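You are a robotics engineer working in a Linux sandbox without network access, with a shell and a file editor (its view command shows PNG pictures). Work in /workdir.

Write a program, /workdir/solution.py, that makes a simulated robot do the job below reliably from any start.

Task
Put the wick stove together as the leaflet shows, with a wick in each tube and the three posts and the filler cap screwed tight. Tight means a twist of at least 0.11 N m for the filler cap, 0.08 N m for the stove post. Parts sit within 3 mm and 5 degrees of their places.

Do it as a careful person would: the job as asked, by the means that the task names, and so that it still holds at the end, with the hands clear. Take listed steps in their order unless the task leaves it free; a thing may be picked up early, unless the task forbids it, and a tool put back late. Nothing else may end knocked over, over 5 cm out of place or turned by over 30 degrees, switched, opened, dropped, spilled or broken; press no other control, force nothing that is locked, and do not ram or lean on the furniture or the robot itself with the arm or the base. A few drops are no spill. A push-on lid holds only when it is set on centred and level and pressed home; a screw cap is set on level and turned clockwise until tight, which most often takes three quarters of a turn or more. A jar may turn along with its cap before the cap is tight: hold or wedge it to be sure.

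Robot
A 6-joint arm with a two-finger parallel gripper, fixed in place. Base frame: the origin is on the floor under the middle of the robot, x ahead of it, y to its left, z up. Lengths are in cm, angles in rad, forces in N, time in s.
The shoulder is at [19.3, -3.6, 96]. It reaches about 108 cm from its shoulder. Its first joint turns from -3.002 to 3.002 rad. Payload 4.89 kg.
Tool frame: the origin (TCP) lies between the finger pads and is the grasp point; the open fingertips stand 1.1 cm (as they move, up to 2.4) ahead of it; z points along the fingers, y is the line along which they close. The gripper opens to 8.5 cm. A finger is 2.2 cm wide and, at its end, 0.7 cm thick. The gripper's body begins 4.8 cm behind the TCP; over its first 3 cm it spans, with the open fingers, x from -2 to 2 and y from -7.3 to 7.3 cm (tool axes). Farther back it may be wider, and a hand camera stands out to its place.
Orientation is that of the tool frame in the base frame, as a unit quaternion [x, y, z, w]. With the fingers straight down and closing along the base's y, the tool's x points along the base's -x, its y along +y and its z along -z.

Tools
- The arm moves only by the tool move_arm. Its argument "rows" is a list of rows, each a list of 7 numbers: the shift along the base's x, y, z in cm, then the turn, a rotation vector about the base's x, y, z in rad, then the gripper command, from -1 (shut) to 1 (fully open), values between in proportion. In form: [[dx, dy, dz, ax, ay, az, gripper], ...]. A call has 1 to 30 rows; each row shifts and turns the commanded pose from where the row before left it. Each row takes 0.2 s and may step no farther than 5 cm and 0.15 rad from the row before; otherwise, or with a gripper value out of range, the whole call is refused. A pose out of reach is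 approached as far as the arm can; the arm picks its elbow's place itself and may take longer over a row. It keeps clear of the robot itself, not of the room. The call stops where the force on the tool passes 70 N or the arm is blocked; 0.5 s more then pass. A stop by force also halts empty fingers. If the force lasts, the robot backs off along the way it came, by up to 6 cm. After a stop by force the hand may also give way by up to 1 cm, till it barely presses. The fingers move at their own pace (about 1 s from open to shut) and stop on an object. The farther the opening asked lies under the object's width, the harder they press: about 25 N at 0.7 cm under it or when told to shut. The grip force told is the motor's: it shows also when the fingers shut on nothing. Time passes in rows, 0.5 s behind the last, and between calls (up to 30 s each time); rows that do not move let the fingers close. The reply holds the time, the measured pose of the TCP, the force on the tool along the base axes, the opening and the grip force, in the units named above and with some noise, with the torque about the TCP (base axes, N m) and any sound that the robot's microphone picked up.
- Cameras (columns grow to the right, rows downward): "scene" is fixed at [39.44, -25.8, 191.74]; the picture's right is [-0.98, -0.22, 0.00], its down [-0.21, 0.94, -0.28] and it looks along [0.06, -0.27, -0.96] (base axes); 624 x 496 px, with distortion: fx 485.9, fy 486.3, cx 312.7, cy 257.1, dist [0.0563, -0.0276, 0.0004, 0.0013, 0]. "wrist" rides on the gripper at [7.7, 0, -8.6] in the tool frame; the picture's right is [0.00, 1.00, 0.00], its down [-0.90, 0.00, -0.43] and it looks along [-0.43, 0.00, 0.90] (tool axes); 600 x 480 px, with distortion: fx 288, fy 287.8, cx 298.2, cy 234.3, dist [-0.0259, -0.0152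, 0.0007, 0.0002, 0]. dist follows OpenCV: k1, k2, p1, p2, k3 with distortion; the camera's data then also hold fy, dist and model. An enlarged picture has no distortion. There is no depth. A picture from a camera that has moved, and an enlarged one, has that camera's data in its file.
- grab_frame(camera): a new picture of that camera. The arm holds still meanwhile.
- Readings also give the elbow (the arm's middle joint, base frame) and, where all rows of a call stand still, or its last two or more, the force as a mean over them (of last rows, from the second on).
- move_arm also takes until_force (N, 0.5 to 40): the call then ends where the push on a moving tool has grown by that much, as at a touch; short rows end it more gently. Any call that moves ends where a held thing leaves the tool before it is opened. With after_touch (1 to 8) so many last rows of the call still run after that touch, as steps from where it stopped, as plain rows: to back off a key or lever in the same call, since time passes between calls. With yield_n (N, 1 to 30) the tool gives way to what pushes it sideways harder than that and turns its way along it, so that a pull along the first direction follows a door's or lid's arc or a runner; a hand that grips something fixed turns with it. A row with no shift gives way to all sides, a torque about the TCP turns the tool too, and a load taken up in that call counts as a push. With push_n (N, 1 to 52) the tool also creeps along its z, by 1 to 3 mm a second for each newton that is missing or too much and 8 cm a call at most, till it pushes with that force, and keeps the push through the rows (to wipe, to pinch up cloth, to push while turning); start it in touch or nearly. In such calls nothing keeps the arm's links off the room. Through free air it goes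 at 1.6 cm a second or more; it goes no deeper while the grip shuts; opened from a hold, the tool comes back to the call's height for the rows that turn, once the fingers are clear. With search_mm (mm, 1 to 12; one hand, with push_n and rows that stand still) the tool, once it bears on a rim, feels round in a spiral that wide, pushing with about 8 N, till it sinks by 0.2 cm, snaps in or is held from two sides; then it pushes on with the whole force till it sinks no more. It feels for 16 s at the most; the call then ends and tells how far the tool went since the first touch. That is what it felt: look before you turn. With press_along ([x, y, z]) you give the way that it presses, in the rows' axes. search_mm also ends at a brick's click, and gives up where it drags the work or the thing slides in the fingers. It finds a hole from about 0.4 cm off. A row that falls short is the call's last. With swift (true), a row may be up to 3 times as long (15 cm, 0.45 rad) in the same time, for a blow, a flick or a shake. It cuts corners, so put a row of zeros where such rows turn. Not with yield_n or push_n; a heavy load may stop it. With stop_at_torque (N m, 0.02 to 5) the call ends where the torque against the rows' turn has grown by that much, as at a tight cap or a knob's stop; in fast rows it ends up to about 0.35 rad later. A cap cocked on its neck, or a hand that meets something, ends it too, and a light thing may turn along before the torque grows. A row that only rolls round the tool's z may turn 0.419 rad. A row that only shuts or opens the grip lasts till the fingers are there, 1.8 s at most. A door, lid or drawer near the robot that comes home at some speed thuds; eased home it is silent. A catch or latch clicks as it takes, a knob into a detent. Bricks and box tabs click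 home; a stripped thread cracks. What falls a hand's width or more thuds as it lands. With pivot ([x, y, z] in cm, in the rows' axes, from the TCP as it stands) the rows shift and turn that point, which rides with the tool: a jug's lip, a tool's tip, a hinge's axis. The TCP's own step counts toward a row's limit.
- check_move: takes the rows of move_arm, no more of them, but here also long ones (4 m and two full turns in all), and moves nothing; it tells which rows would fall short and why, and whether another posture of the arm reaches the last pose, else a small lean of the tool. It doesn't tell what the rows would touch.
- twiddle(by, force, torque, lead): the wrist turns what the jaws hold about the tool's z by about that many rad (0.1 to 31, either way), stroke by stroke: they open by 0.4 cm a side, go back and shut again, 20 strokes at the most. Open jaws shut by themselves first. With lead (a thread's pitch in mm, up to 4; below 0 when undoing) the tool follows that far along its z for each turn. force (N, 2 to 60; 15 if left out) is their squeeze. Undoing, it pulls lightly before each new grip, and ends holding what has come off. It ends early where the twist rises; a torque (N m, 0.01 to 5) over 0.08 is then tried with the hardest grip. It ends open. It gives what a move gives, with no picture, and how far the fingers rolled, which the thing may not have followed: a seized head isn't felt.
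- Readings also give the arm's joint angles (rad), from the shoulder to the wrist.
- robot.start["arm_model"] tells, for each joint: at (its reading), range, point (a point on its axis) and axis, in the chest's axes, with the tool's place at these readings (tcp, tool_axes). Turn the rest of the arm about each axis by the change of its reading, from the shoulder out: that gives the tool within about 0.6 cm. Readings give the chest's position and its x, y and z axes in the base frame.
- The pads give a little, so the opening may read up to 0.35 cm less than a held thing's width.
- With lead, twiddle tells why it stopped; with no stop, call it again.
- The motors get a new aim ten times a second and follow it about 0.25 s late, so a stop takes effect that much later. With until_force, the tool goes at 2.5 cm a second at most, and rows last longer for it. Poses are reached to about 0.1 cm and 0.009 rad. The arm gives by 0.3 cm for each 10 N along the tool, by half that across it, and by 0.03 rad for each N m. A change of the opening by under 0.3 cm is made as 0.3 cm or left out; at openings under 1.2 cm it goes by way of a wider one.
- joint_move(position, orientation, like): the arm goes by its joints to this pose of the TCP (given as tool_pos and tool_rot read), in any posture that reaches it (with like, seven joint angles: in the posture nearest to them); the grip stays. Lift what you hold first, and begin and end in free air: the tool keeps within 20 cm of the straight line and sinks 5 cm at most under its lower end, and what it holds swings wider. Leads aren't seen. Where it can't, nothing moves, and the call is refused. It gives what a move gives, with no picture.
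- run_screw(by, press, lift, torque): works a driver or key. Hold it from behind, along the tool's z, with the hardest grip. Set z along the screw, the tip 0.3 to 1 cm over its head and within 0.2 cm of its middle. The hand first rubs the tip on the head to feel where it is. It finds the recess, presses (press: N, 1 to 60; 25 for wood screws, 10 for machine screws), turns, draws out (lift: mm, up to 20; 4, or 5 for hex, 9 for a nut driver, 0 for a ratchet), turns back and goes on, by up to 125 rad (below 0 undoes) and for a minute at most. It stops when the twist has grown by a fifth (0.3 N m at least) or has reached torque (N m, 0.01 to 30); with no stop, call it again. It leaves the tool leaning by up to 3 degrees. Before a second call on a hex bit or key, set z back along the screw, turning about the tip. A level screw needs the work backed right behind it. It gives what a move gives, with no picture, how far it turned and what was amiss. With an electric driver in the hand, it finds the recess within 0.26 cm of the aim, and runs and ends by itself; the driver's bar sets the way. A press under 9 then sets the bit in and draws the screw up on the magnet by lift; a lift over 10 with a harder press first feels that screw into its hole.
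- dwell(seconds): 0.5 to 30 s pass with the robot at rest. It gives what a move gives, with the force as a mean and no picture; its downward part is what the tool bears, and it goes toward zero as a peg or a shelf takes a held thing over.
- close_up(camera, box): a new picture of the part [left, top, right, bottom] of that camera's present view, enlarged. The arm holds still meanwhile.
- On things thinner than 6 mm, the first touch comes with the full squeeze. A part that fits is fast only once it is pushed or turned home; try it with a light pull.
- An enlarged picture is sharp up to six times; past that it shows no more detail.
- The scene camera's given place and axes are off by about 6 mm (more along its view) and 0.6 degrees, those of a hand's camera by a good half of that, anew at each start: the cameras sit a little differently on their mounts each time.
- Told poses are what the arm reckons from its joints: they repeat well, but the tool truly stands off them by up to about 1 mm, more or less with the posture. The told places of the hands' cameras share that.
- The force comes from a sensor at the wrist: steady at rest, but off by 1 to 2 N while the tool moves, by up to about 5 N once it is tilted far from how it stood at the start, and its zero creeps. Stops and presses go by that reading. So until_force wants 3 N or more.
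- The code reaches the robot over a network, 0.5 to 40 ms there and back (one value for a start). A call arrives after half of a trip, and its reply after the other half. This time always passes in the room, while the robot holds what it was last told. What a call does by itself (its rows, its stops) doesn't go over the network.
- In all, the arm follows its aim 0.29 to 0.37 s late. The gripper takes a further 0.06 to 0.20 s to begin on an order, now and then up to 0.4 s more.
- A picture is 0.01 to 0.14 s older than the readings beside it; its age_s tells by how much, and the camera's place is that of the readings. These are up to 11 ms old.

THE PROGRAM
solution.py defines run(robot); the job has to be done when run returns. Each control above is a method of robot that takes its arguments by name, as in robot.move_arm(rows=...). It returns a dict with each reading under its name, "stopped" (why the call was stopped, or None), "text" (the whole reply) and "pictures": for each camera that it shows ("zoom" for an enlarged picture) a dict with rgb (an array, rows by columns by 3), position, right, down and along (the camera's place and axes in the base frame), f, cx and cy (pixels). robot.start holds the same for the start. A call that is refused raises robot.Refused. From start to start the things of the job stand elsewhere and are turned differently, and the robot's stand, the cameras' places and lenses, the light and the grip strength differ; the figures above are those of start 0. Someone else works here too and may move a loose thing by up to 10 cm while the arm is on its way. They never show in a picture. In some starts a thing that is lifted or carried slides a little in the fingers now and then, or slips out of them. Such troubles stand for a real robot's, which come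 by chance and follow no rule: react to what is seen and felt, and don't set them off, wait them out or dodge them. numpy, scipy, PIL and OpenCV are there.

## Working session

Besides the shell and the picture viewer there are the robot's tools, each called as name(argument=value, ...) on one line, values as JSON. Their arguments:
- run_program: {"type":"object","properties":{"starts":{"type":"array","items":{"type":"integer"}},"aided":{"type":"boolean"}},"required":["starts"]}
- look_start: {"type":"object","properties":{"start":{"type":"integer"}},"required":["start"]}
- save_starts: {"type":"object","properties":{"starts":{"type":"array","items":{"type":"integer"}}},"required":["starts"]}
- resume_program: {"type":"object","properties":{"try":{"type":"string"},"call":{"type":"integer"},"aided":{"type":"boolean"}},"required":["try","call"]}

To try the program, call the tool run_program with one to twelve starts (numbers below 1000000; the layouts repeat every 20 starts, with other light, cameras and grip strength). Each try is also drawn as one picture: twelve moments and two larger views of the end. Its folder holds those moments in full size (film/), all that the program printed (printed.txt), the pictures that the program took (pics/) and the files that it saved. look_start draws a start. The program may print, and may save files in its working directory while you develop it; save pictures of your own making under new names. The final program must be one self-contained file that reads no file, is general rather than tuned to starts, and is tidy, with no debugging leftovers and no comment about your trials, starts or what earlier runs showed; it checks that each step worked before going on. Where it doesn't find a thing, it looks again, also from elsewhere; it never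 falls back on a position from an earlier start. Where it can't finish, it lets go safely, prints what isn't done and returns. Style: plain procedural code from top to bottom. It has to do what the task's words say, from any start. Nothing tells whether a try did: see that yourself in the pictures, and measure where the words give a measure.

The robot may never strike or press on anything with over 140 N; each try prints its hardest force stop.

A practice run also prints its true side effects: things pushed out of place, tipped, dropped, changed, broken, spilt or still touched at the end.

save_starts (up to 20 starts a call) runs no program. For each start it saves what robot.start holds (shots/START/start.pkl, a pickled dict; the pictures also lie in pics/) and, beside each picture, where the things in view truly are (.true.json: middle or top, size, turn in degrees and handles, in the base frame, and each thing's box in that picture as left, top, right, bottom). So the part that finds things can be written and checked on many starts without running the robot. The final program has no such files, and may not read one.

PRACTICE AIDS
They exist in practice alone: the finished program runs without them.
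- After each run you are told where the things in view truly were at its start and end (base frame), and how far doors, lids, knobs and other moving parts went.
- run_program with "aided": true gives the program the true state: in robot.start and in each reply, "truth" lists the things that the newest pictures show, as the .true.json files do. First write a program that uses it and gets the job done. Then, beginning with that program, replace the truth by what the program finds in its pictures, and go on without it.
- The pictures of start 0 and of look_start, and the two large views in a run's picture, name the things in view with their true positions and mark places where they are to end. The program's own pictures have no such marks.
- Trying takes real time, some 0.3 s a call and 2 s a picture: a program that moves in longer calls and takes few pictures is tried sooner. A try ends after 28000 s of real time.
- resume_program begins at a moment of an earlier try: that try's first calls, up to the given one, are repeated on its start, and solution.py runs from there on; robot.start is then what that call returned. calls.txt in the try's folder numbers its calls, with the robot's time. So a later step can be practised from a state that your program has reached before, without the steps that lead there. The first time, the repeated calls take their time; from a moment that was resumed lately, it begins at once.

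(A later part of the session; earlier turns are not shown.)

```bash
cd /workdir && sed -n 460,970p solution.py
```

```text
# ---------------------------------------------------------------- the parts
# Each part has its origin in the middle of its underside.

TUBES = [3.7 * ray(np.pi / 8 + k * np.pi / 4) for k in range(8)]
STUDS = [8.21 * ray(np.pi / 3 + k * 2 * np.pi / 3) for k in range(3)]
NECK = np.array([8.0, 0.0, 0.0])
TANK_TOP, WASHER_TOP, NECK_TOP, BOSS_TOP, TUBE_TOP = 6.0, 6.3, 7.4, 8.0, 9.2
PLATE_HOLES = [3.7 * ray(k * np.pi / 4) for k in range(8)]
PLATE_FLOOR = 0.4
FINS = [k * 2 * np.pi / 3 for k in range(3)]
SHOULDER = 13.5
BLOCK_FLOOR = 0.5


def tank_shape():
    solids = [barrel(9.9, 0, 5.7), barrel(2.39, 6, BOSS_TOP), barrel(1.05, 6, NECK_TOP, 0.76, NECK)]
    edges = [hoop(2.39, 7.96), hoop(1.6, WASHER_TOP, NECK),
             hoop(1.05, NECK_TOP, NECK), hoop(0.76, NECK_TOP, NECK)]
    for at in TUBES:
        solids.append(barrel(0.565, 6, TUBE_TOP, 0.395, at))
        edges += [hoop(0.565, TUBE_TOP, at), hoop(0.395, TUBE_TOP, at)]
    for at in STUDS:
        solids.append(barrel(0.27, 6, 7.3, at=at))
        edges.append(hoop(0.9, WASHER_TOP, at))
    return shape(solids, edges)


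def plate_shape():
    solids = [barrel(6.05, 0, 0.9, 5.85), barrel(6.05, 0, 0.4), barrel(4.92, 0, 0.8, 4.75),
              barrel(2.62, 0, 0.8), barrel(2.4, 0, 1.1), barrel(1.17, 0, 2.72)]
    circles = [(6.05, 0), (6.05, 0.9), (5.85, 0.9), (5.85, 0.4), (4.92, 0.8), (4.92, 0.4), (4.75, 0.8),
               (4.75, 0.4), (2.62, 0.4), (2.62, 0.8), (2.4, 1.1), (1.17, 2.72)]
    return shape(solids, [hoop(*c) for c in circles] + [hoop(0.63, 0.4, at) for at in PLATE_HOLES])


def ring_shape():
    solids = [barrel(9.72, 0, 0.35, 6.61)]
    edges = [hoop(radius, z) for radius in (9.72, 6.61) for z in (0, 0.35)]
    for angle in FINS:
        solids.append(brick((4.65, -0.38, 0.35), (9.65, 0.38, 2.35), angle))
        corners = np.array([[4.65, -0.38, 2.35], [9.65, -0.38, 2.35], [9.65, 0.38, 2.35], [4.65, 0.38, 2.35]])
        corners = corners @ spin(angle).T
        edges += [line(corners[k - 1], corners[k], (4, 24)[k % 2]) for k in range(4)]
        edges.append(hoop(0.39, 0.35, 8.21 * ray(angle + np.pi / 3)))
    return shape(solids, edges)


def sleeve_shape(radius, bore, height):
    wall = barrel(radius, 0, height, bore)
    return shape([wall], [hoop(radius, height), hoop(bore, height), hoop(radius, 0), hoop(bore, 0)], [wall])


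def cap_shape():
    body = barrel(1.475, 0, 1.52)
    return shape([body], [hoop(1.475, 0), hoop(1.475, 1.52)], [barrel(1.475, 0.2, 1.3)])


def spreader_shape():
    return shape([barrel(3.2, 0.8, 1.1), barrel(0.85, 1.1, 2.85)],
                 [hoop(3.2, 0.8), hoop(3.2, 1.1), hoop(0.9, 1.4), hoop(0.85, 2.85)], [barrel(0.9, 1.5, 2.7)])


def wick_shape():
    body = barrel(0.374, 0.3, 5.3)
    return shape([body, barrel(0.24, 0, 5.6)], [hoop(0.24, 0), hoop(0.374, 0.3), hoop(0.24, 5.6)], [body])


def post_shape():
    body, pin = barrel(0.735, 0, SHOULDER), barrel(0.3, SHOULDER, 14.3)
    return shape([body, pin], [hoop(0.735, 0), hoop(0.735, SHOULDER), hoop(0.3, SHOULDER), hoop(0.12, 14.8)],
                 [body, pin])


def block_shape(length, width, height, slots, bore):
    corners = np.array([[1, 1, 0], [-1, 1, 0], [-1, -1, 0], [1, -1, 0]]) * (length / 2, width / 2, 0)
    edges = [line(corners[k - 1] + z * UP, corners[k] + z * UP, 30) for k in range(4) for z in (0, height)]
    return shape([brick(corners[2], corners[0] + height * UP)], edges + [hoop(bore, height, at) for at in slots])


def kind(name, form, radius, height, period=0.0, marks=(), grip=None, entry=0.0, gap=0.22, thread=None):
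    """Period: the turn after which the part looks the same (0 for a round one).

    Marks: what tells it from afar, as (colour or "edge", height, inner radius, outer radius, weight).
    Entry: how far above its seat it first meets the stove. Gap: how far above it it may be let go.
    """
    return SimpleNamespace(name=name, form=form, radius=radius, height=height, period=period,
                           marks=marks, grip=grip, entry=entry, gap=gap, thread=thread)


def pinch(tips, width, opening, aside=0.0):
    """Fingertips at that height, round something that wide, that far off the part's axis."""
    return SimpleNamespace(tips=tips, width=width, opening=opening, aside=aside)


def screw(lead, torque, tips):
    """A thread of that lead in mm, to be turned to that torque in N m with the fingertips at that height."""
    return SimpleNamespace(lead=lead, torque=torque, tips=tips)


WICK_SLOTS = [np.array([x, y, BLOCK_FLOOR]) for x in (-5.4, -1.8, 1.8, 5.4) for y in (-1.9, 1.9)]
POST_SLOTS = [np.array([x, 0.0, BLOCK_FLOOR]) for x in (-5.0, 0.0, 5.0)]

TANK = kind("tank", tank_shape(), 10.2, TUBE_TOP, 2 * np.pi,
            [("green", 5.8, 6.5, 9.5, 1), ("green", 5.8, 12.5, 14, -0.7)])
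CAP = kind("filler cap", cap_shape(), 1.5, 1.55, 0,
           [("red", 1.2, 0, 1.3, 1), ("red", 1.2, 2.4, 4, -1.5), ("yellow", 1.2, 2.4, 4, -1.5)],
           pinch(0.45, 2.96, 4.6), entry=1.1, gap=0.8, thread=screw(3.0, 0.18, 0.45))
PLATE = kind("burner plate", plate_shape(), 6.05, 2.8, np.pi / 4,
             [("edge", 0.6, 5.9, 6.2, 0.7), ("dark", 0.6, 0, 5.6, 0.6), ("dark", 0.6, 7.2, 8.2, -0.5),
              ("green", 0.6, 0, 5.6, -1)],
             pinch(1.35, 2.35, 4.2), entry=1.2)
WICK = kind("wick", wick_shape(), 0.37, 5.6, grip=pinch(4.2, 0.75, 2.0), entry=3.2, gap=0.9)
NARROW = kind("narrow chimney", sleeve_shape(2.86, 2.69, 7.0), 2.86, 7.0, 0,
              [("edge", 7, 2.6, 2.95, 0.8), ("dark", 7, 0, 2.5, 0.6), ("dark", 3.5, 5, 6.5, -0.6),
               ("green", 7, 0, 2.5, -1)],
              pinch(4.4, 5.7, 7.6), entry=0.75)
SPREADER = kind("flame spreader", spreader_shape(), 3.2, 3.0, 0,
                [("yellow", 1.1, 0, 3.0, 1), ("yellow", 1.1, 4.2, 6, -1.5)],
                pinch(1.6, 1.8, 3.6), entry=0.8)
MIDDLE = kind("middle chimney", sleeve_shape(4.66, 4.48, 8.8), 4.66, 8.8, 0,
              [("edge", 8.8, 4.35, 4.8, 1.1), ("dark", 8.8, 0, 4, 0.3), ("green", 8.8, 0, 4, -1)],
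              pinch(6.8, 0.25, 2.0, 4.5), entry=0.5)
JACKET = kind("green jacket", sleeve_shape(5.755, 5.59, 10.6), 5.76, 10.6, 0,
              [("edge", 10.6, 5.45, 5.9, 0.8), ("green", 10.6, 4.6, 5.7, 0.7), ("green", 5, 10, 12, -0.7)],
              pinch(8.25, 0.25, 2.0, 5.6), entry=0.5)
POST = kind("post", post_shape(), 0.74, 14.8,
            grip=pinch(10.8, 1.47, 3.0), entry=1.2, gap=0.9, thread=screw(1.0, 0.125, 12.2))
RING = kind("pan ring", ring_shape(), 9.72, 2.4, 2 * np.pi / 3,
            [("dark", 0.3, 7, 9.3, 1), ("dark", 0.3, 0, 4.2, -0.5), ("dark", 0.3, 10.8, 12, -0.5)],
            pinch(0.6, 5.0, 6.8, 7.15), entry=1.3)
WICK_BLOCK = kind("wick block", block_shape(14.6, 7.6, 2.55, WICK_SLOTS, 0.45), 8.2, 6.1, np.pi,
                  [("wood", 2.6, 0, 3.4, 0.5), ("wood", 2.6, 3.4, 7, 1.0), ("wood", 2.6, 9.5, 11.5, -2)])
POST_BLOCK = kind("post block", block_shape(14.0, 5.0, 2.8, POST_SLOTS, 0.87), 7.4, 15.3, np.pi,
                  [("wood", 2.8, 0, 2.4, 0.6), ("wood", 2.8, 3.5, 6.8, 1.5), ("wood", 2.8, 9, 11, -3)])

SNUG = (CAP, WICK, POST)
SLEEVES = (MIDDLE, JACKET)


# ---------------------------------------------------------------- spotting parts from afar

CELL = 0.5


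def soft_step(value, low, high):
    return np.clip((value - low) / (high - low), 0, 1)


def colour_masks(view):
    """How much each pixel looks like each colour; most of any view is grey."""
    logs = np.log(cv2.GaussianBlur(view.rgb, (0, 0), 0.8) + 8)
    light = logs.mean(2)
    lit = light > np.percentile(light, 35)
    red, green, blue = np.moveaxis(logs - np.median((logs - light[..., None])[lit], axis=0), 2, 0)
    dim = np.median(light[lit]) - light
    return {
        "green": soft_step(green - red, 0.15, 0.4) * soft_step(green - blue, 0.08, 0.2),
        "red": soft_step(red - green, 0.7, 1.0),
        "yellow": soft_step(green - blue, 0.4, 0.7) * soft_step(red - green, 0.0, 0.1)
        * soft_step(red - green, 0.7, 0.5),
        "wood": soft_step(red - green, 0.08, 0.16) * soft_step(red - blue, 0.7, 0.5) * soft_step(dim, 1.2, 0.9),
        "dark": soft_step(dim, 0.35, 0.75) * soft_step(np.abs(red - green), 0.35, 0.2),
        "bare": soft_step(np.ptp([red, green, blue], axis=0), 0.2, 0.12) * soft_step(dim, 0.8, 0.6)
        * soft_step(dim, -0.3, -0.2)}


def annulus(inner, outer, order=0):
    """A mean over a ring of cells; with an order of 2 it answers to edges that run round it."""
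    count = int(outer / CELL) + 1
    x, y = np.meshgrid(*[np.arange(-count, count + 1) * CELL] * 2)
    band = soft_step(np.hypot(x, y), inner - CELL, inner) * soft_step(np.hypot(x, y), outer + CELL, outer)
    return band * np.exp(1j * order * np.arctan2(y, x)) / band.sum()


def spot(views, thing, table, middle, span):
    """The likeliest places of a part within span of middle, best first."""
    offsets = np.arange(-span - 14, span + 14.01, CELL)
    x, y = np.meshgrid(middle[0] + offsets, middle[1] + offsets)
    score = np.zeros(x.shape)
    for colour, height, inner, outer, weight in thing.marks:
        points = np.dstack([x, y, np.full(x.shape, table + height)])
        total, count = np.zeros(x.shape), np.zeros(x.shape)
        for view in views:
            view.masks = view.masks or colour_masks(view)
            pixels = project(view, points)
            free = sample(view.free, pixels)
            if colour == "edge":
                flat = np.log(sample(cv2.GaussianBlur(view.rgb, (0, 0), 0.8), pixels) + 8)
                field = edge_field(*(cv2.Sobel(flat, -1, *order) / 8 for order in ((1, 0), (0, 1))), 0.1)
                kernel = annulus(inner, outer, 2)
                total += cv2.filter2D(field[..., 0] * free, -1, kernel.real)
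                total += cv2.filter2D(field[..., 1] * free, -1, kernel.imag)
            else:
                total += cv2.filter2D(sample(view.masks[colour], pixels) * free, -1, annulus(inner, outer).real)
            count += cv2.filter2D(free, -1, annulus(inner, outer).real)
        score += weight * total / np.maximum(count, 0.7)
    score[np.hypot(x - middle[0], y - middle[1]) > span] = -1
    places = []
    for _ in range(4):
        best = np.unravel_index(score.argmax(), score.shape)
        places.append((np.array([x[best], y[best], table]), score[best]))
        score[np.hypot(x - x[best], y - y[best]) < thing.radius + 2] = -1
    return places


# ---------------------------------------------------------------- what stands where
# A piece stands on the bench (on is None), on another piece, or is held by the arm.
# Home: what it was taken from, and its pose there. Seat: the pose that it is to have on the tank.
# Blocked: grasps at which the hand met something. Doubts: places where it was taken to be, in vain.
# Lost: the place on the bench where it went missing.

USUAL_BENCH_HEIGHT = 73.0

bench = SimpleNamespace(height=USUAL_BENCH_HEIGHT, middle=None, pieces=[], overviews=[], tank=None)


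def add_piece(its_kind, on=None, pose=None):
    bench.pieces.append(SimpleNamespace(kind=its_kind, on=on, pose=pose, home=None, seat=None,
                                        blocked=[], doubts=[], lost=None))
    return bench.pieces[-1]


def is_known(piece):
    return piece.pose is not None and (piece.on is None or is_known(piece.on))


def pose_of(piece):
    return piece.pose if piece.on is None else chain(pose_of(piece.on), piece.pose)


def put(piece, pose, on):
    piece.on, piece.pose = on, pose if on is None else chain(invert(pose_of(on)), pose)


def middle_of(piece, pose):
    return carry(pose, piece.kind.height / 2 * UP)


def riders(piece):
    return [other for other in bench.pieces if other.on is piece]


def others(piece):
    return [other for other in bench.pieces
            if other is not piece and other.on is not piece and is_known(other)]


def loaded_form(piece, exact):
    """The shape of a piece with what stands on it; if exact, without the edges of parts that have play."""
    def moved(barrels, place):
        return [barrel(b.radius, b.low + place[0][2], b.high + place[0][2], b.bore, carry(place, b.at))
                for b in barrels if b.round]

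    form = piece.kind.form
    solids, edges, flanks = list(form.solids), [form.edges], list(form.flanks)
    for rider in riders(piece):
        place, form = rider.pose, rider.kind.form
        solids += moved(form.solids, place)
        if rider.kind in SNUG or not exact:
            flanks += moved(form.flanks, place)
            edges.append(np.hstack([carry(place, form.edges[:, :3]), form.edges[:, 3:] @ place[1].T]))
    return shape(solids, edges, flanks)


def bounds(piece, margin):
    """Points round a piece and what stands on it."""
    points = [carry(pose_of(piece), hoop(piece.kind.radius + margin, z)[:, :3])
              for z in (-margin / 2, piece.kind.height + margin / 2)]
    return np.vstack(points + [bounds(rider, margin) for rider in riders(piece)])


# ---------------------------------------------------------------- looking


def look(around=None):
    """A picture from the hand's camera, enlarged to the given points if there are any."""
    size = np.array(arm.optics.rgb.shape[1::-1])
    if around is None:
        view = make_view(arm.robot.grab_frame(camera="wrist")["pictures"]["wrist"])
    else:
        arm.optics.pose = chain(chain(arm.pose, arm.mount), arm.lens)
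        pixels = np.clip(project(arm.optics, around), 0, size)
        half = size / 2 * np.clip(np.max(np.ptp(pixels, axis=0) / size), 1 / 6, 0.99)
        middle = np.clip((pixels.min(0) + pixels.max(0)) / 2, half, size - 1 - half)
        box = [float(x) for x in (*(middle - half), *(middle + half))]
        view = make_view(arm.robot.close_up(camera="wrist", box=box)["pictures"]["zoom"])
    arm.pose, view.read = chain(view.told, invert(arm.mount)), read_pose(arm.reply)
    arm.bias = (arm.bias[0] + 0.3 * (arm.pose[0] - view.read[0] - arm.bias[0]),
                turn(0.3 * turn_between(arm.bias[1] @ view.read[1], arm.pose[1])) @ arm.bias[1])
    view.pose, view.hand = chain(view.told, arm.lens), (arm.pose, hand_solids(arm.reply["width"]))
    if around is None:
        coarse = np.dstack(np.meshgrid(*[np.arange(2, length, 4.0) for length in size]))
        rays = np.dstack([(coarse - view.centre) / view.focal, np.ones(coarse.shape[:2])])
        covered = hidden(carry(arm.mount, 40 * rays.reshape(-1, 3)), arm.mount[0], view.hand[1])
        covered = cv2.dilate(covered.reshape(coarse.shape[:2]).astype(np.float32), np.ones((5, 5)))
        view.free = cv2.resize(1 - covered, tuple(size))
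    return view


def shows(view, place):
    return sample(view.free, project(view, place[None, None]))[0, 0] > 0.5


def prepare(views, piece, place, exact=False):
    """Tells the views what may hide a piece at that place, and gives its shape."""
    near = [(pose_of(other), other.kind.form.solids) for other in others(piece)
            if flat_distance(pose_of(other)[0], place) < 25]
    for view in views:
        view.blockers = [view.hand] + near
    return loaded_form(piece, exact)


def fit_standing(piece, views, pose, slack, swing=0.0):
    """Fits a piece that stands on the bench within slack of a pose, turned by swing at most."""
    form, step = prepare(views, piece, pose[0]), np.clip(slack / 6, 0.1, 0.3)
    swing = min(swing, piece.kind.period / 2)
    angles = np.linspace(-swing, swing, 2 * int(swing * piece.kind.radius / (1.5 * step)) + 1)
    poses = [(pose[0], spin(angle - angles.mean()) @ pose[1]) for angle in angles]
    pose = level_sweep(views, form, poses, slack, step)
    spreads = (0.3, 0.3, 0, 0, 0, 0.05 * bool(piece.kind.period))
    pose, quality = refine(views, form, pose, spreads)
    if 0.4 < quality < 0.65 and any(rider.kind not in SNUG for rider in riders(piece)):
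        return refine(views, loaded_form(piece, True), pose, spreads)
    return pose, quality


def fit_lying(piece, views, pose, slack, swing):
    """The same for a tube on its side, which may rest on the edge of something flat."""
    middle, step = middle_of(piece, pose), np.clip(slack / 6, 0.1, 0.4)
    form = prepare(views, piece, middle)
    angles = np.linspace(-swing, swing, 2 * int(swing * piece.kind.radius / (1.2 * step)) + 3)
    pose = level_sweep(views, form, [swung(pose, spin(angle), middle) for angle in angles], slack, step)
    return refine(views, form, pose, (0.3, 0.3, 0.05, 0.01, 0.01, 0.05), pivot=middle_of(piece, pose))


def is_taken(place, piece):
    """Tells whether another piece stands where this one would."""
    return any(other.on is None and other.kind is not RING
               and flat_distance(other.pose[0], place) < (1.0 if other is bench.tank else 0.6) * other.kind.radius
               for other in others(piece))


def standing_places(piece, views, middle, span):
    """Where a piece may stand within span of middle: poses, each with its merit."""
    for place, score in spot(views, piece.kind, bench.height, middle, span):
        showing = [view for view in views if shows(view, place)]
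        if score > 0.3 and showing and not is_taken(place, piece):
            pose, quality = fit_standing(piece, showing, (place, np.eye(3)), 2.0, np.pi)
            yield pose, score + quality


def lying_places(piece, views):
    """Where a tube may lie on its side, round where it went missing: poses, each with its merit."""
    for place in piece.lost + grid(8, 24 * ray(0), 24 * ray(np.pi / 2)):
        showing = [view for view in views if shows(view, place)]
        if len(showing) > 1 and flat_distance(place, piece.lost) < 26:
            foot = place + piece.kind.radius * UP - piece.kind.height / 2 * ray(0)
            pose, quality = fit_lying(piece, showing, (foot, turn([0, np.pi / 2, 0])), 4.2, np.pi / 2)
            if sum(len(outline(view, piece.kind.form, pose)[0]) > 80 for view in showing) > 1:
                yield pose, 4 * quality - 1.3


def identify(piece, views, middle, span):
    """Looks for a piece in wide views within span of middle, and notes where it is."""
    piece.on, piece.pose, best = None, None, 0.9
    places = list(standing_places(piece, views, middle, span))
    if piece.kind is NARROW and piece.lost is not None:
        places += lying_places(piece, views)
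    for pose, merit in places:
        merit -= 0.2 * sum(flat_distance(pose[0], doubt) < 2 for doubt in piece.doubts)
        if merit > best:
            piece.pose, best = pose, merit
    return piece.pose is not None


def sight(piece):
    """Measures a piece on the bench from where the hand is, also if it has been moved nearby."""
    for _ in range(2):
        fit = fit_lying if lies(piece.pose) else fit_standing
        pose, quality = fit(piece, [look(bounds(piece, 1.2))], piece.pose, 0.9, 0.08)
        if quality > 0.55:
            piece.pose = pose
            return True
        piece.doubts.append(piece.pose[0])
        if piece.lost is None:
            piece.lost = piece.pose[0]
        if not identify(piece, [look()], piece.pose[0], 14):
            break
    return False


def look_around(swings, distance):
    """Wide views of the bench from high up, at these bearings from the middle of the work."""
    views, out = [], bench.middle - BASE_AXIS
    for swing in swings:
        heading = bearing(out) + swing
        place = BASE_AXIS + np.clip(np.hypot(*out[:2]) - 4, 52, 68) * distance * ray(heading)
        if not riders(arm):
            arm.grip = 1.0
        travel(within_reach((place, hand_turn(heading, 0.1)), bench.height + 46))
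        views.append(look())
    return views


def look_near(place):
    """Wide views of a place on the bench from three sides."""
    views = []
    for roll in (0.2, 1.6, -1.3):
        travel(within_reach(viewpoint(place, 40, roll), bench.height + 32))
        views.append(look())
    return views


def search(piece):
    """Looks for a piece from one set of viewpoints after the other."""
    if piece.lost is not None and identify(piece, look_near(piece.lost), piece.lost, 25):
        return
    for swings, distance in (((0.4, 0, -0.4), 1.0), ((-0.7, -0.2, 0.25, 0.7), 1.12), ((1.2, 0.1, -1.2), 0.8)):
        if identify(piece, look_around(swings, distance), bench.middle, 70):
            return
    raise Trouble(f"the {piece.kind.name} is not to be seen")


def viewpoint(point, distance, roll, lean=0.0):
    """The pose of the hand whose camera has the point straight ahead."""
    rotation = hand_turn(arm_heading(point) + roll, lean)
    return point - rotation @ (arm.mount[0] + distance * arm.mount[1][:, 2]), rotation


def fit_tank_freely(view, swing):
    """Fits the tank in a view whose camera may be well off its told place, also along its line of sight."""
    place, rotation = bench.tank.pose
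    form = prepare([view], bench.tank, place)
    poses = [(place + depth * view.pose[1][:, 2], spin(angle) @ rotation)
             for depth in np.linspace(-2, 2, 7) for angle in np.arange(-swing, swing + 0.01, 0.04)]
    pose = level_sweep([view], form, poses, 2.0, 0.25)
    for _ in range(2):
        pose, quality = refine([view], form, pose, (1, 1, 1, 0.01, 0.01, 0.05))
    return pose, quality


def calibrate():
    """Looks at the tank from all sides to learn how the camera sits and how high the bench is."""
    tank, views = bench.tank, []
    for distance, roll, lean in ((32, 0.3, -0.4), (23, 1.9, 0), (32, 1.0, 0.25), (22, 0.2, 0),
                                 (24, -0.6, 0.4), (23, -1.8, 0), (30, -1.2, -0.4), (21, -0.2, -0.25)):
        hand = viewpoint(tank.pose[0] + BOSS_TOP * UP, distance, roll, lean)
        if reachable(hand):
            move(hand) if views else travel(hand)
            settle(hand)
            view = look(bounds(tank, 0.5))
            view.tank, quality = fit_tank_freely(view, 0.04 if views else np.pi)
            if quality > 0.65:
                views.append(view)
                tank.pose = (tank.pose[0], spin(bearing(view.tank[1][:, 0])))
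    if len(views) < 5:
        return False
    matches = [match_edges(view, TANK.form, view.tank, 2.5) for view in views]

    def misses(values):
        pose = (views[0].tank[0] + values[6:9], spin(values[9]) @ tank.pose[1])
        found = []
        for view, (local, pixels, normals, _) in zip(views, matches):
            view.pose = chain(view.told, (values[:3], turn(values[3:6])))
            found.append(((project(view, carry(pose, local)) - pixels) * normals).sum(1))
        return np.concatenate(found)

    values, weights = np.zeros(10), np.concatenate([match[3] for match in matches])
    for scale in (50, 5, 1.5):
        values = solve(misses, weights, values, np.array([0.4] * 3 + [0.008] * 3 + [2, 2, 2, 0.1]), scale)
    if np.median(np.abs(misses(values))) > 1.0:
        return False
    arm.lens = (values[:3], turn(values[3:6]))
    tank.pose = (views[0].tank[0] + values[6:9], spin(values[9]) @ tank.pose[1])
    bench.height = tank.pose[0][2]
    offsets = np.linalg.lstsq(np.vstack([np.hstack([view.read[1], np.eye(3)]) for view in views]),
                              np.concatenate([view.told[0] - view.read[0] for view in views]), rcond=None)[0]
    turns = Rotation.from_matrix([view.read[1].T @ view.told[1] for view in views])
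    arm.mount, arm.bias = (offsets[:3], turns.mean().as_matrix()), (offsets[3:], np.eye(3))
    take_reply(arm.reply)
    return True


def survey(robot):
    """Finds the tank, calibrates on it, and notes where the other things lie."""
    scene = make_view(robot.start["pictures"]["scene"])
    eye, along = scene.pose[0], scene.pose[1][:, 2]
    bench.middle = eye + along * (bench.height - eye[2]) / along[2]
    place, score = spot([scene], TANK, bench.height, bench.middle, 60)[0]
    if score > 0.6:
        bench.middle = place
    bench.overviews = look_around((0.5, 0, -0.5), 1.0)
    identify(bench.tank, bench.overviews, bench.middle, 70)
    for attempt in range(4):
        if attempt or not is_known(bench.tank):
            search(bench.tank)
        if calibrate():
            break
    else:
        raise Trouble("the tank could not be measured")
    bench.middle = bench.tank.pose[0]
    for view in bench.overviews:
        view.pose = chain(view.told, arm.lens)
        view.bare = cv2.erode(view.masks["bare"] * view.free, np.ones((9, 9)))
    for piece in bench.pieces:
        if piece.on is None and piece is not bench.tank:
            identify(piece, bench.overviews, bench.middle, 65)


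# ---------------------------------------------------------------- getting about
```

```bash
cd /workdir && sed -n 970,1524p solution.py
```

```text
HOVER = 7.0


def within_reach(pose, height):
    """The pose at that height, drawn in toward the robot as far as its reach asks."""
    place = np.array([*pose[0][:2], height])
    inward = -ray(bearing(place - BASE_AXIS))
    for pull in range(40):
        if reachable((place + pull * inward, pose[1])):
            return place + pull * inward, pose[1]
    return place, pose[1]


def travel(goal):
    """Goes up, over whatever stands on the way, and gently down to the goal; slower with a load."""
    height, lifting, crossing = bench.height + 30, 4.5, 4.5
    for piece in riders(arm):
        path = np.linspace(pose_of(piece)[0], chain(goal, piece.pose)[0], 20)
        tops = [bounds(other, 0)[:, 2].max() for other in others(piece)
                if flat_distance(path, pose_of(other)[0]).min() < other.kind.radius + piece.kind.radius + 8]
        corners = carry(invert(arm.pose), bounds(piece, 0))
        hang = -min((corners @ end[1][2]).min() for end in (arm.pose, goal))
        height, lifting, crossing = max(tops + [bench.height + 11]) + 3.5 + hang, 0.7, 2.0
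    rise, fall = ([within_reach(end, z) for z in np.arange(height, end[0][2] + 0.5, -4.0)]
                  for end in (arm.pose, goal))
    for leg, pace in ((rise[::-1], {"step": lifting}), (fall[:1] or [goal], {"step": crossing}),
                      (fall[1:] + [goal] if fall else [], {"until_force": 15})):
        if leg and move(*leg, **pace):
            raise Trouble("the arm met something on its way")
    if np.linalg.norm(arm.pose[0] - goal[0]) > 1.0:
        move(goal)


def hand_points(hand, opening):
    """Points on the fingers, palm, camera and wrist, and the room that each takes up."""
    half, tip = opening / 2, tip_length(opening)
    corners = [(1.1, half + 0.7, tip), (1.1, half + 1.3, tip - 0.7), (1.1, half + 1.3, tip - 2.2),
               (1.6, half + 2.2, tip - 3.8), (2, half + 3.4, -4.8), (2, half + 3.4, -7.8),
               (3, 3, -5.5), (4, 4, -11)]
    points = [(a * x, b * y, z) for x, y, z in corners for a in (-1, 0, 1) for b in (-1, 1)]
    points += [(x, y, z) for x in (-5.6, 6.5, 10.2) for y in (-2, 0, 2) for z in (-8.3, -13)]
    outer, inner, side = wrist_points(hand)
    housings = [outer, inner, inner - 0.5 * SIDE_OFFSET * side, inner - SIDE_OFFSET * side]
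    return np.vstack([carry(hand, points), housings]), np.r_[np.zeros(len(points)), [7.0] * len(housings)]


def room_round(hands, opening, piece):
    """For each pose of the hand: how near it comes to the other pieces."""
    points = np.array([hand_points(hand, opening)[0] for hand in hands])
    gaps = points[..., 2] - bench.height + 1.5
    for other in others(piece):
        gaps = np.minimum(gaps, distances(carry(invert(pose_of(other)), points), other.kind.form.solids))
    gaps = (gaps - hand_points(hands[0], opening)[1]).min(1)
    rims = np.vstack([carry(pose_of(other), other.kind.form.edges[::4, :3]) for other in others(piece)])
    local = np.array([carry(invert(hand), rims[flat_distance(rims, hands[0][0]) < 28]) for hand in hands])
    return np.minimum(gaps, distances(local, hand_solids(opening) + body_solids(opening)).min(1, initial=np.inf))


def crowding(hands, opening, piece, room):
    """For each pose of the hand: a cost for having less than that room, and for being over things."""
    points = np.array([hand_points(hand, opening)[0] for hand in hands])
    bare = np.max([sample(view.bare, project(view, points)) for view in bench.overviews], axis=0)
    return 9 * np.clip(1 - room_round(hands, opening, piece) / room, 0, 1) ** 2 + 8 * (1 - bare).mean(1)


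def clear_lift(piece):
    """How far above its seat a piece is clear of all that is on the tank."""
    return bounds(bench.tank, 0)[:, 2].max() - seat_of(piece)[0][2] + 2.0


def reachable_turns(piece, hold, spare):
    """The like positions of its seat at which the hand can set a piece down, with that hold on it."""
    turns, lift = [], clear_lift(piece) * UP
    for angle in np.arange(0, 2 * np.pi - 0.01, piece.kind.period or np.pi / 12):
        seat = (piece.seat[0], spin(angle) @ piece.seat[1])
        hand = chain(chain(bench.tank.pose, seat), invert(hold))
        if reachable(hand, spare) and reachable(shifted(hand, lift), spare):
            turns.append((seat, hand))
    return turns


# ---------------------------------------------------------------- picking up


def grasps_on(piece):
    """The ways to take a piece that stands, as poses of the hand, each with how awkward it is."""
    its_kind, grip = piece.kind, piece.kind.grip
    height = grip.tips + 0.8 * (its_kind in SLEEVES and piece.on is bench.tank)
    depth = min(its_kind.height - height, 2.7)
    if its_kind is RING:
        ways = [(fin - side * np.pi / 2, side) for fin in FINS for side in (-1, 1)]
    else:
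        ways = [(k * np.pi / 12, side) for k in range(24) for side in ((-1, 1) if grip.aside else (0,))]
    for heading, side in ways:
        for lean in np.arange(0, 0.75, 0.1):
            rotation = hand_turn(heading, lean)
            tips = side * grip.aside * rotation[:, 1] + (height + 1.1 * np.sin(lean)) * UP
            tips += depth / 2 * np.tan(lean) * ray(heading)
            yield chain(pose_of(piece), (tips - tip_length(grip.width) * rotation[:, 2], rotation)), lean


def grasps_on_lying(piece):
    """The same for a tube on its side: the hand leans over one end, so that it can stand the tube up."""
    pose = pose_of(piece)
    for end in (pose[1][:, 2], -pose[1][:, 2]):
        for rotation, cost in ((hand_turn(bearing(end), -0.95), 0.1), (hand_turn(bearing(-end), 0.62), 0.0)):
            for along in (0.0, 1.2, 2.3):
                tips = middle_of(piece, pose) + along * end + 1.1 * rotation[:, 2]
                yield (tips - tip_length(piece.kind.grip.width) * rotation[:, 2], rotation), cost + 0.04 * along


def plan_grasp(piece):
    """Of the grasps that reach both the piece and its seat, the one with most room and least lean."""
    hands, costs, lying = [], [], lies(pose_of(piece))
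    for hand, awkward in grasps_on_lying(piece) if lying else grasps_on(piece):
        if reachable(hand) and reachable(shifted(hand, HOVER * UP)):
            blocked = sum(flat_distance(hand[0], other[0]) < 2.5
                          and np.linalg.norm(turn_between(hand[1], other[1])) < 0.4 for other in piece.blocked)
            hands.append(hand)
            costs.append(4 * awkward + 0.3 * abs(roll_of(hand) - 0.2) ** 2 + 4 * blocked)
    opening = piece.kind.grip.opening
    for index in np.argsort(costs + crowding(hands, opening, piece, 1.5)) if hands else ():
        hand = hands[index]
        if (room_round([shifted(hand, HOVER * UP)], opening, piece)[0] > 0.3
                and (lying or reachable_turns(piece, chain(invert(hand), pose_of(piece)), 1.5))):
            return hand
    if piece.on is None:
        piece.doubts.append(piece.pose[0])
        piece.pose = None
    raise Trouble(f"the {piece.kind.name} is out of reach")


def pad_point(piece):
    """The middle of the patch by which the piece is held."""
    return carry(arm.pose, (tip_length(piece.kind.grip.width) - 0.7) * UP)


def holds(piece):
    """Tells whether the fingers have lost nothing, and stand as far apart as the piece is wide."""
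    return not arm.slipped and abs(arm.reply["width"] - piece.kind.grip.width) < 0.45


def check_hold(piece, fresh=False):
    """Measures how the piece sits in the fingers, and tells how far it has slid along its axis.

    Just after the grip its depth in them is known; later it is likeliest to slide along them.
    While its foot is hidden, only a clear change counts.
    """
    view, axes, pivot = look(bounds(piece, 1.2)), arm.pose[1], pad_point(piece)
    pose, spreads = pose_of(piece), (0.1, 0.03, 0.015) if fresh else (0.025, 0.02, 0.06)
    form, spreads = prepare([view], piece, pose[0]), (*spreads, 0.01, 0.02, 0.02)
    found, quality = refine([view], form, pose, spreads, axes, 6.0, pivot)
    angles = np.arange(-0.4, 0.41, 0.02)[:, None]
    for swings, across in (([np.eye(3)], 0.05), (turn(angles * axes[:, 1]), 0.6), (turn(angles * UP / 2), 0.6)):
        if quality < 0.7 and holds(piece):
            poses = [swung(pose, swing, pivot) for swing in swings]
            shifts = grid(0.1, across * axes[:, 0], 0.1 * axes[:, 1], 1.1 * UP) - 0.7 * UP
            slid = refine([view], form, sweep([view], form, poses, shifts, 0.1), spreads, axes, 6.0, pivot)
            if slid[1] > quality + 0.1:
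                found, quality = slid
    if quality < 0.5 or not holds(piece):
        raise Trouble(f"the {piece.kind.name} has slipped in the fingers")
    if outline(view, form, found)[0][:, 2].min() < 1.0 or np.linalg.norm(found[0] - pose[0]) > 0.25:
        put(piece, found, arm)
    return carry(invert(found), pivot)[2] - carry(invert(pose), pivot)[2]


def way_off(piece):
    """The direction in which the open fingers come clear of a piece."""
    return pose_of(piece)[1][:, 2] if piece.kind in SLEEVES else UP


def back_off(piece):
    set_opening(piece.kind.grip.opening)
    move(shifted(arm.pose, 4 * way_off(piece)), shifted(arm.pose, 4 * way_off(piece) + (HOVER - 4) * UP), step=2.0)


def reach_round(piece):
    """Brings the open fingers round the piece, wherever it stands by then."""
    stand = piece.on or piece
    for _ in range(6):
        if not is_known(stand):
            search(stand)
        grasp, before = plan_grasp(piece), pose_of(piece)
        arm.grip = 2 * piece.kind.grip.opening / FULL_OPENING - 1
        travel(shifted(grasp, 4 * way_off(piece) + (HOVER - 4) * UP))
        if not sight(stand) or flat_distance(before[0], pose_of(piece)[0]) > 2.0:
            continue
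        grasp = chain(pose_of(piece), chain(invert(before), grasp))
        move(shifted(grasp, 4 * way_off(piece)))
        if not move(grasp, step=0.5, until_force=6):
            return settle(grasp)
        piece.blocked.append(grasp)
        back_off(piece)
    raise Trouble(f"the fingers cannot get round the {piece.kind.name}")


def lift_out(piece):
    """Lifts what the fingers have shut on; sets it down again if it is stuck or slides in them."""
    start, stand, pose = arm.pose, piece.on, pose_of(piece)
    if stand is not bench.tank and not lies(pose):
        piece.home = (stand, piece.pose)
    put(piece, pose, arm)
    piece.pose[0][1] = np.sign(piece.pose[0][1]) * piece.kind.grip.aside
    stuck = move(shifted(start, 4 * UP), step=0.5, until_force=8) and arm.pose[0][2] < start[0][2] + 1.5
    if not stuck and check_hold(piece, fresh=True) < 0.4:
        return True
    move(start, step=0.25, until_force=4)
    put(piece, pose, stand)
    return False


def pick_up(piece):
    for _ in range(5):
        reach_round(piece)
        set_opening(0)
        if not (holds(piece) and lift_out(piece)):
            back_off(piece)
        elif lies(pose_of(piece)):
            stand_up(piece)
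        else:
            return
    raise Trouble(f"the {piece.kind.name} could not be picked up")


def put_back(piece):
    """Sets a held piece down where it came from."""
    stand, pose = piece.home
    hand = chain(chain(pose_of(stand), pose) if stand else pose, invert(piece.pose))
    travel(shifted(hand, HOVER * UP))
    move(shifted(hand, 3.5 * UP))
    move(shifted(hand, -0.3 * UP), step=0.2, until_force=4)
    piece.on, piece.pose = piece.home
    back_off(piece)


def stand_up(piece):
    """Stands a tube that was taken lying where it came from; its two ends are alike."""
    if piece.pose[1][2, 2] > 0:
        piece.pose = chain(piece.pose, (piece.kind.height * UP, turn([np.pi, 0, 0])))
    poses = [(piece.home[1][0], spin(k * np.pi / 12)) for k in range(24)]
    hands = [chain(pose, invert(piece.pose)) for pose in poses]
    costs = [0.3 * abs(roll_of(hand) - 0.2) ** 2 + 100 * (not reachable(hand)) for hand in hands]
    piece.home = (None, poses[np.argmin(costs + crowding(hands, piece.kind.grip.opening, piece, 2.5))])
    put_back(piece)


def recover(piece):
    """Looks for a piece that has fallen: in its slot, at its seat, and on the bench round about."""
    last, arm.grip = pose_of(piece)[0], 1.0
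    for piece.on, piece.pose in (piece.home, (bench.tank, piece.seat)):
        if piece.on and is_known(piece) and flat_distance(pose_of(piece)[0], last) < 4:
            top = carry(pose_of(piece), piece.kind.height * UP)
            travel(within_reach(viewpoint(top, 22, 0.2), top[2] + 12))
            view = look(bounds(piece, 1.2))
            form = prepare([view], piece, top)
            pose = level_sweep([view], form, [pose_of(piece)], 0.3, 0.06)
            pose, quality = refine([view], form, pose, (0.1, 0.1, 0.2) + (0.03,) * 3)
            if quality > 0.6:
                if piece.kind not in SNUG or abs(pose[0][2] - pose_of(piece)[0][2]) > 0.6:
                    put(piece, pose, piece.on)
                return
    piece.on, piece.pose, piece.lost = None, None, np.array([*last[:2], bench.height])
    search(piece)


# ---------------------------------------------------------------- setting down


def seat_of(piece):
    return chain(bench.tank.pose, piece.seat)


def hand_for(piece, lift=0.0):
    """The pose of the hand that has the piece that far above its seat."""
    return shifted(chain(seat_of(piece), invert(piece.pose)), lift * UP)


def gap_under(piece):
    return (pose_of(piece)[0] - seat_of(piece)[0])[2]


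def choose_turn(piece):
    """Turns the seat to the one of its like positions that suits the hand and its camera best."""
    turns = reachable_turns(piece, piece.pose, 0.8)
    if not turns:
        raise Trouble(f"the seat of the {piece.kind.name} is out of reach")
    seats, hands = zip(*turns)
    foot, solids = carry(piece.seat, hoop(piece.kind.radius, 2.0)[:, :3]), loaded_form(bench.tank, True).solids
    costs = [0.3 * abs(roll_of(hand) - 0.2) ** 2
             + 5 * hidden(foot, carry(invert(bench.tank.pose), carry(hand, arm.mount[0])), solids).mean()
             for hand in hands]
    piece.seat = seats[np.argmin(costs + crowding(hands, piece.kind.grip.width + 0.8, piece, 0.6))]


def track_tank(around=None):
    """Measures the tank by what is fast on it; tells whether it stands about where it stood."""
    tank = bench.tank
    view = look(bounds(tank, 0) if around is None else around)
    for exact in (True, False):
        form = prepare([view], tank, tank.pose[0], exact)
        pose, quality = refine([view], form, tank.pose, (0.1, 0.1, 0.02, 0, 0, 0.005), reach=7.0)
        if quality > 0.48 and len(outline(view, form, pose)[0]) > 40:
            if exact or flat_distance(pose[0], tank.pose[0]) > 0.2:
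                tank.pose = pose
            return True
    return False


def measure_tank():
    """Looks at the whole tank from above, past whatever the hand holds, and finds it anew if need be."""
    tank = bench.tank
    for roll in (0.2, 1.5, -1.2):
        if not is_known(tank):
            search(tank)
        rotation = hand_turn(arm_heading(tank.pose[0]) + roll)
        travel(within_reach((tank.pose[0] - 5.5 * rotation[:, 0], rotation), bench.height + 39))
        if sight(tank):
            return
    raise Trouble("the tank could not be measured")


def line_up(piece, lift):
    """Brings the piece to hang that far above its seat; fails if the tank is not where it was."""
    for _ in range(3):
        move(hand_for(piece, lift), step=1.5)
        check_hold(piece)
        around = carry(seat_of(piece), hoop(piece.kind.radius + 4, 1)[:, :3])
        if not track_tank(around if piece.kind is WICK else None):
            return False
        if np.linalg.norm(hand_for(piece, lift)[0] - arm.pose[0]) < 0.2:
            break
    return True


def bring(piece):
    """Carries the piece over its seat, clear of the stove."""
    for attempt in range(4):
        if attempt or not is_known(bench.tank):
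            measure_tank()
        choose_turn(piece)
        travel(hand_for(piece, clear_lift(piece)))
        if line_up(piece, clear_lift(piece)):
            return
    raise Trouble("the tank could not be measured")


def sink(piece, attempt):
    """Lowers the piece straight down till it bears; later attempts aim along a widening spiral."""
    aside, entry = 0.1 * np.sqrt(max(attempt - 1, 0)) * ray(2.4 * attempt), piece.kind.entry
    move(shifted(hand_for(piece, entry + 0.3), aside), step=0.5)
    for _ in range(2):
        move(shifted(hand_for(piece, -0.3), aside), step=0.1 if entry < 2 else 0.15, until_force=4)
        if gap_under(piece) < 0.2:
            break


def slip_in(piece, attempt):
    """Sets a sleeve inside a rim: dips one edge in, draws that against the rim, and levels it."""
    middle, rotation = seat_of(piece)
    side = ray(bearing(arm.pose[0] - middle) + 0.9 * np.sin(2.0 * attempt))
    back, beyond = (0.3, 0.45) if piece.kind is JACKET else (0.12, 0.3)

    def hand(tilt, out, edge):
        place = middle + out * side + (edge + tilt * piece.kind.radius) * UP
        return chain((place, turn(tilt * np.cross(UP, side)) @ rotation), invert(piece.pose))

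    move(hand(0.08, -back, piece.kind.entry + 0.4), step=0.5)
    move(hand(0.08, -back, 0.2), step=0.1, until_force=4)
    move(hand(0.08, beyond, 0.2), step=0.1, until_force=5)
    move(*[hand(tilt, beyond, 0.2) for tilt in np.linspace(0.07, 0, 8)], until_force=4)
    move(hand(0, beyond / 2, -0.3), step=0.1, until_force=4)
    if gap_under(piece) < 0.2:
        move(hand(0, 0, 0.1), step=0.1)


def lower(piece):
    """Lowers the piece into its seat, or onto the start of its thread."""
    entry = piece.kind.entry
    for attempt in range(9):
        if not line_up(piece, entry + 0.7):
            raise Trouble("the tank has moved")
        (slip_in if piece.kind in SLEEVES else sink)(piece, attempt)
        if gap_under(piece) < piece.kind.gap and track_tank():
            return
        move(shifted(arm.pose, (entry + 0.7 - gap_under(piece)) * UP), step=0.3)
    raise Trouble(f"the {piece.kind.name} does not go into its place")


def let_go(piece):
    """Opens the fingers just enough; one that is inside a sleeve has little room."""
    put(piece, pose_of(piece), bench.tank)
    if piece.kind in SLEEVES:
        set_opening(0.75)
        move(shifted(arm.pose, 0.12 * ray(bearing(arm.pose[0] - pose_of(piece)[0]))))
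    else:
        set_opening(piece.kind.grip.width + 0.8)


def sits_right(piece):
    """Withdraws from a piece that has been let go, and tells whether it is in its seat."""
    tank, seat, snug, left = bench.tank, piece.seat, piece.kind in SNUG, piece.pose
    move(shifted(arm.pose, 4 * UP), step=1.0)
    above = shifted(arm.pose, 4 * UP)
    for rise in (0.0, 5.0):
        piece.pose = seat
        move(shifted(above, rise * UP))
        if not track_tank():
            measure_tank()
            travel(shifted(above, rise * UP))
        view, fits = look(bounds(piece, 1.0)), []
        form = prepare([view], piece, pose_of(piece)[0])
        for start in (seat, (seat[0] + (left[0] - seat[0]) * UP, seat[1]) if snug else left):
            pose, spreads = chain(tank.pose, start), (0.1, 0.1, 0.1, 0.02, 0.02, 0.01)
            if snug:
                pose = refine([view], form, pose, (0, 0, 0.2, 0, 0, 0))[0]
                spreads = (0.02, 0.02, 0, 0.01, 0.01, 0)
            else:
                pose = level_sweep([view], form, [pose], 0.3, 0.06)
            fits.append(refine([view], form, pose, spreads))
        pose, quality = max(fits, key=lambda fit: fit[1])
        put(piece, pose, tank)
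        if quality > 0.55 and np.linalg.norm(piece.pose[0] - seat[0]) < 0.3 and tilt_of(pose) < 0.035:
            if snug:
                piece.pose = seat
            return True
    return False


# ---------------------------------------------------------------- screwing


def stand_round(piece):
    """Stands the open hand upright round a piece that is on its thread."""
    piece.pose = shifted(piece.seat, gap_under(piece) * UP)
    height = piece.kind.thread.tips + tip_length(piece.kind.grip.width)
    upright = (pose_of(piece)[0] + height * UP, hand_turn(heading_of(arm.pose[1])))
    if move(upright, step=0.3, until_force=6):
        raise Trouble(f"the fingers cannot get round the {piece.kind.name}")
    settle(upright)


def twist(piece, angle, torque):
    """Turns a piece along its thread; tells why that stopped early, if it did."""
    lead = float(np.copysign(piece.kind.thread.lead, angle))
    reply = take_reply(arm.robot.twiddle(by=angle, force=20, torque=torque, lead=lead))
    arm.grip = 2 * reply["width"] / FULL_OPENING - 1
    return reply["stopped"] or ""


def screw_tight(piece):
    """Tells whether the twist was reached, and not before the thread had taken."""
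    stand_round(piece)
    for stretch in range(4):
        stop = twist(piece, 20.0, piece.kind.thread.torque)
        if stop:
            return "torque asked for" in stop and (stretch > 0 or arm.reply["fingers rolled"] > np.pi)
    return False


def unscrew(piece):
    """Takes a piece off its thread again, and puts it back where it came from."""
    reach_round(piece)
    stand_round(piece)
    if any("come off" in twist(piece, -4.0, 0.3) for _ in range(10)):
        set_opening(0)
        drop = piece.kind.thread.tips + tip_length(piece.kind.grip.width)
        put(piece, (arm.pose[0] - drop * UP, pose_of(piece)[1]), bench.tank)
        if holds(piece) and lift_out(piece):
            return put_back(piece)
    back_off(piece)
    raise Trouble(f"the {piece.kind.name} does not come off its thread")


# ---------------------------------------------------------------- the job


def lay_out():
    """Makes the pieces, and gives those to be fitted in the leaflet's order."""
    bench.tank = add_piece(TANK)
    cap, spreader, jacket, ring, plate, middle, narrow, wick_block, post_block = (
        add_piece(k) for k in (CAP, SPREADER, JACKET, RING, PLATE, MIDDLE, NARROW, WICK_BLOCK, POST_BLOCK))
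    wicks = [add_piece(WICK, wick_block, (slot, np.eye(3))) for slot in WICK_SLOTS]
    posts = [add_piece(POST, post_block, (slot, np.eye(3))) for slot in POST_SLOTS]
    floor = (BOSS_TOP + PLATE_FLOOR) * UP
    steps = [(cap, NECK + WASHER_TOP * UP),
             (plate, BOSS_TOP * UP),
             *[(wick, tube + TANK_TOP * UP) for wick, tube in zip(wicks, TUBES)],
             (narrow, floor),
             (spreader, floor + (NARROW.height - SPREADER.entry) * UP),
             (middle, floor),
             (jacket, floor),
             *[(post, stud + WASHER_TOP * UP) for post, stud in zip(posts, STUDS)],
             (ring, (WASHER_TOP + SHOULDER) * UP)]
    for piece, place in steps:
        piece.seat = (place, spin(bearing(TUBES[0])) if piece is plate else np.eye(3))
    return [piece for piece, _ in steps]


def wake(robot):
    arm.robot, arm.optics = robot, make_view(robot.start["pictures"]["wrist"])
    take_reply(robot.start)
    arm.mount = chain(invert(arm.pose), arm.optics.told)


def install(piece):
    """Fetches a piece and fits it, over again if it doesn't end up right."""
    for attempt in range(5):
        try:
            if piece.on is arm and holds(piece):
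                put_back(piece)
            elif piece.on is arm:
                recover(piece)
                if piece.on is bench.tank and not piece.kind.thread and sits_right(piece):
                    return
            if attempt:
                measure_tank()
            if piece.on is bench.tank and piece.kind.thread:
                unscrew(piece)
            pick_up(piece)
            bring(piece)
            lower(piece)
            let_go(piece)
            tight = not piece.kind.thread or screw_tight(piece)
            if sits_right(piece) and tight:
                return
            raise Trouble(f"the {piece.kind.name} does not sit right")
        except Trouble as trouble:
            reason = trouble
    raise reason


def withdraw():
    """Sets down what the hand still holds, and lifts it clear of the work."""
    for piece in riders(arm):
        if holds(piece):
            put_back(piece)
    move(shifted(arm.pose, 4 * UP), within_reach(arm.pose, max(bench.height + 42, arm.pose[0][2] + 4)))


def run(robot):
    left = lay_out()
    wake(robot)
    try:
        survey(robot)
        while left:
            install(left[0])
            left.pop(0)
    except (Trouble, robot.Refused) as trouble:
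        print(f"Stopped: {trouble}. Not fitted: {', '.join(piece.kind.name for piece in left)}.")
    try:
        withdraw()
    except (Trouble, robot.Refused) as trouble:
        print(f"The hand is not clear: {trouble}.")
```

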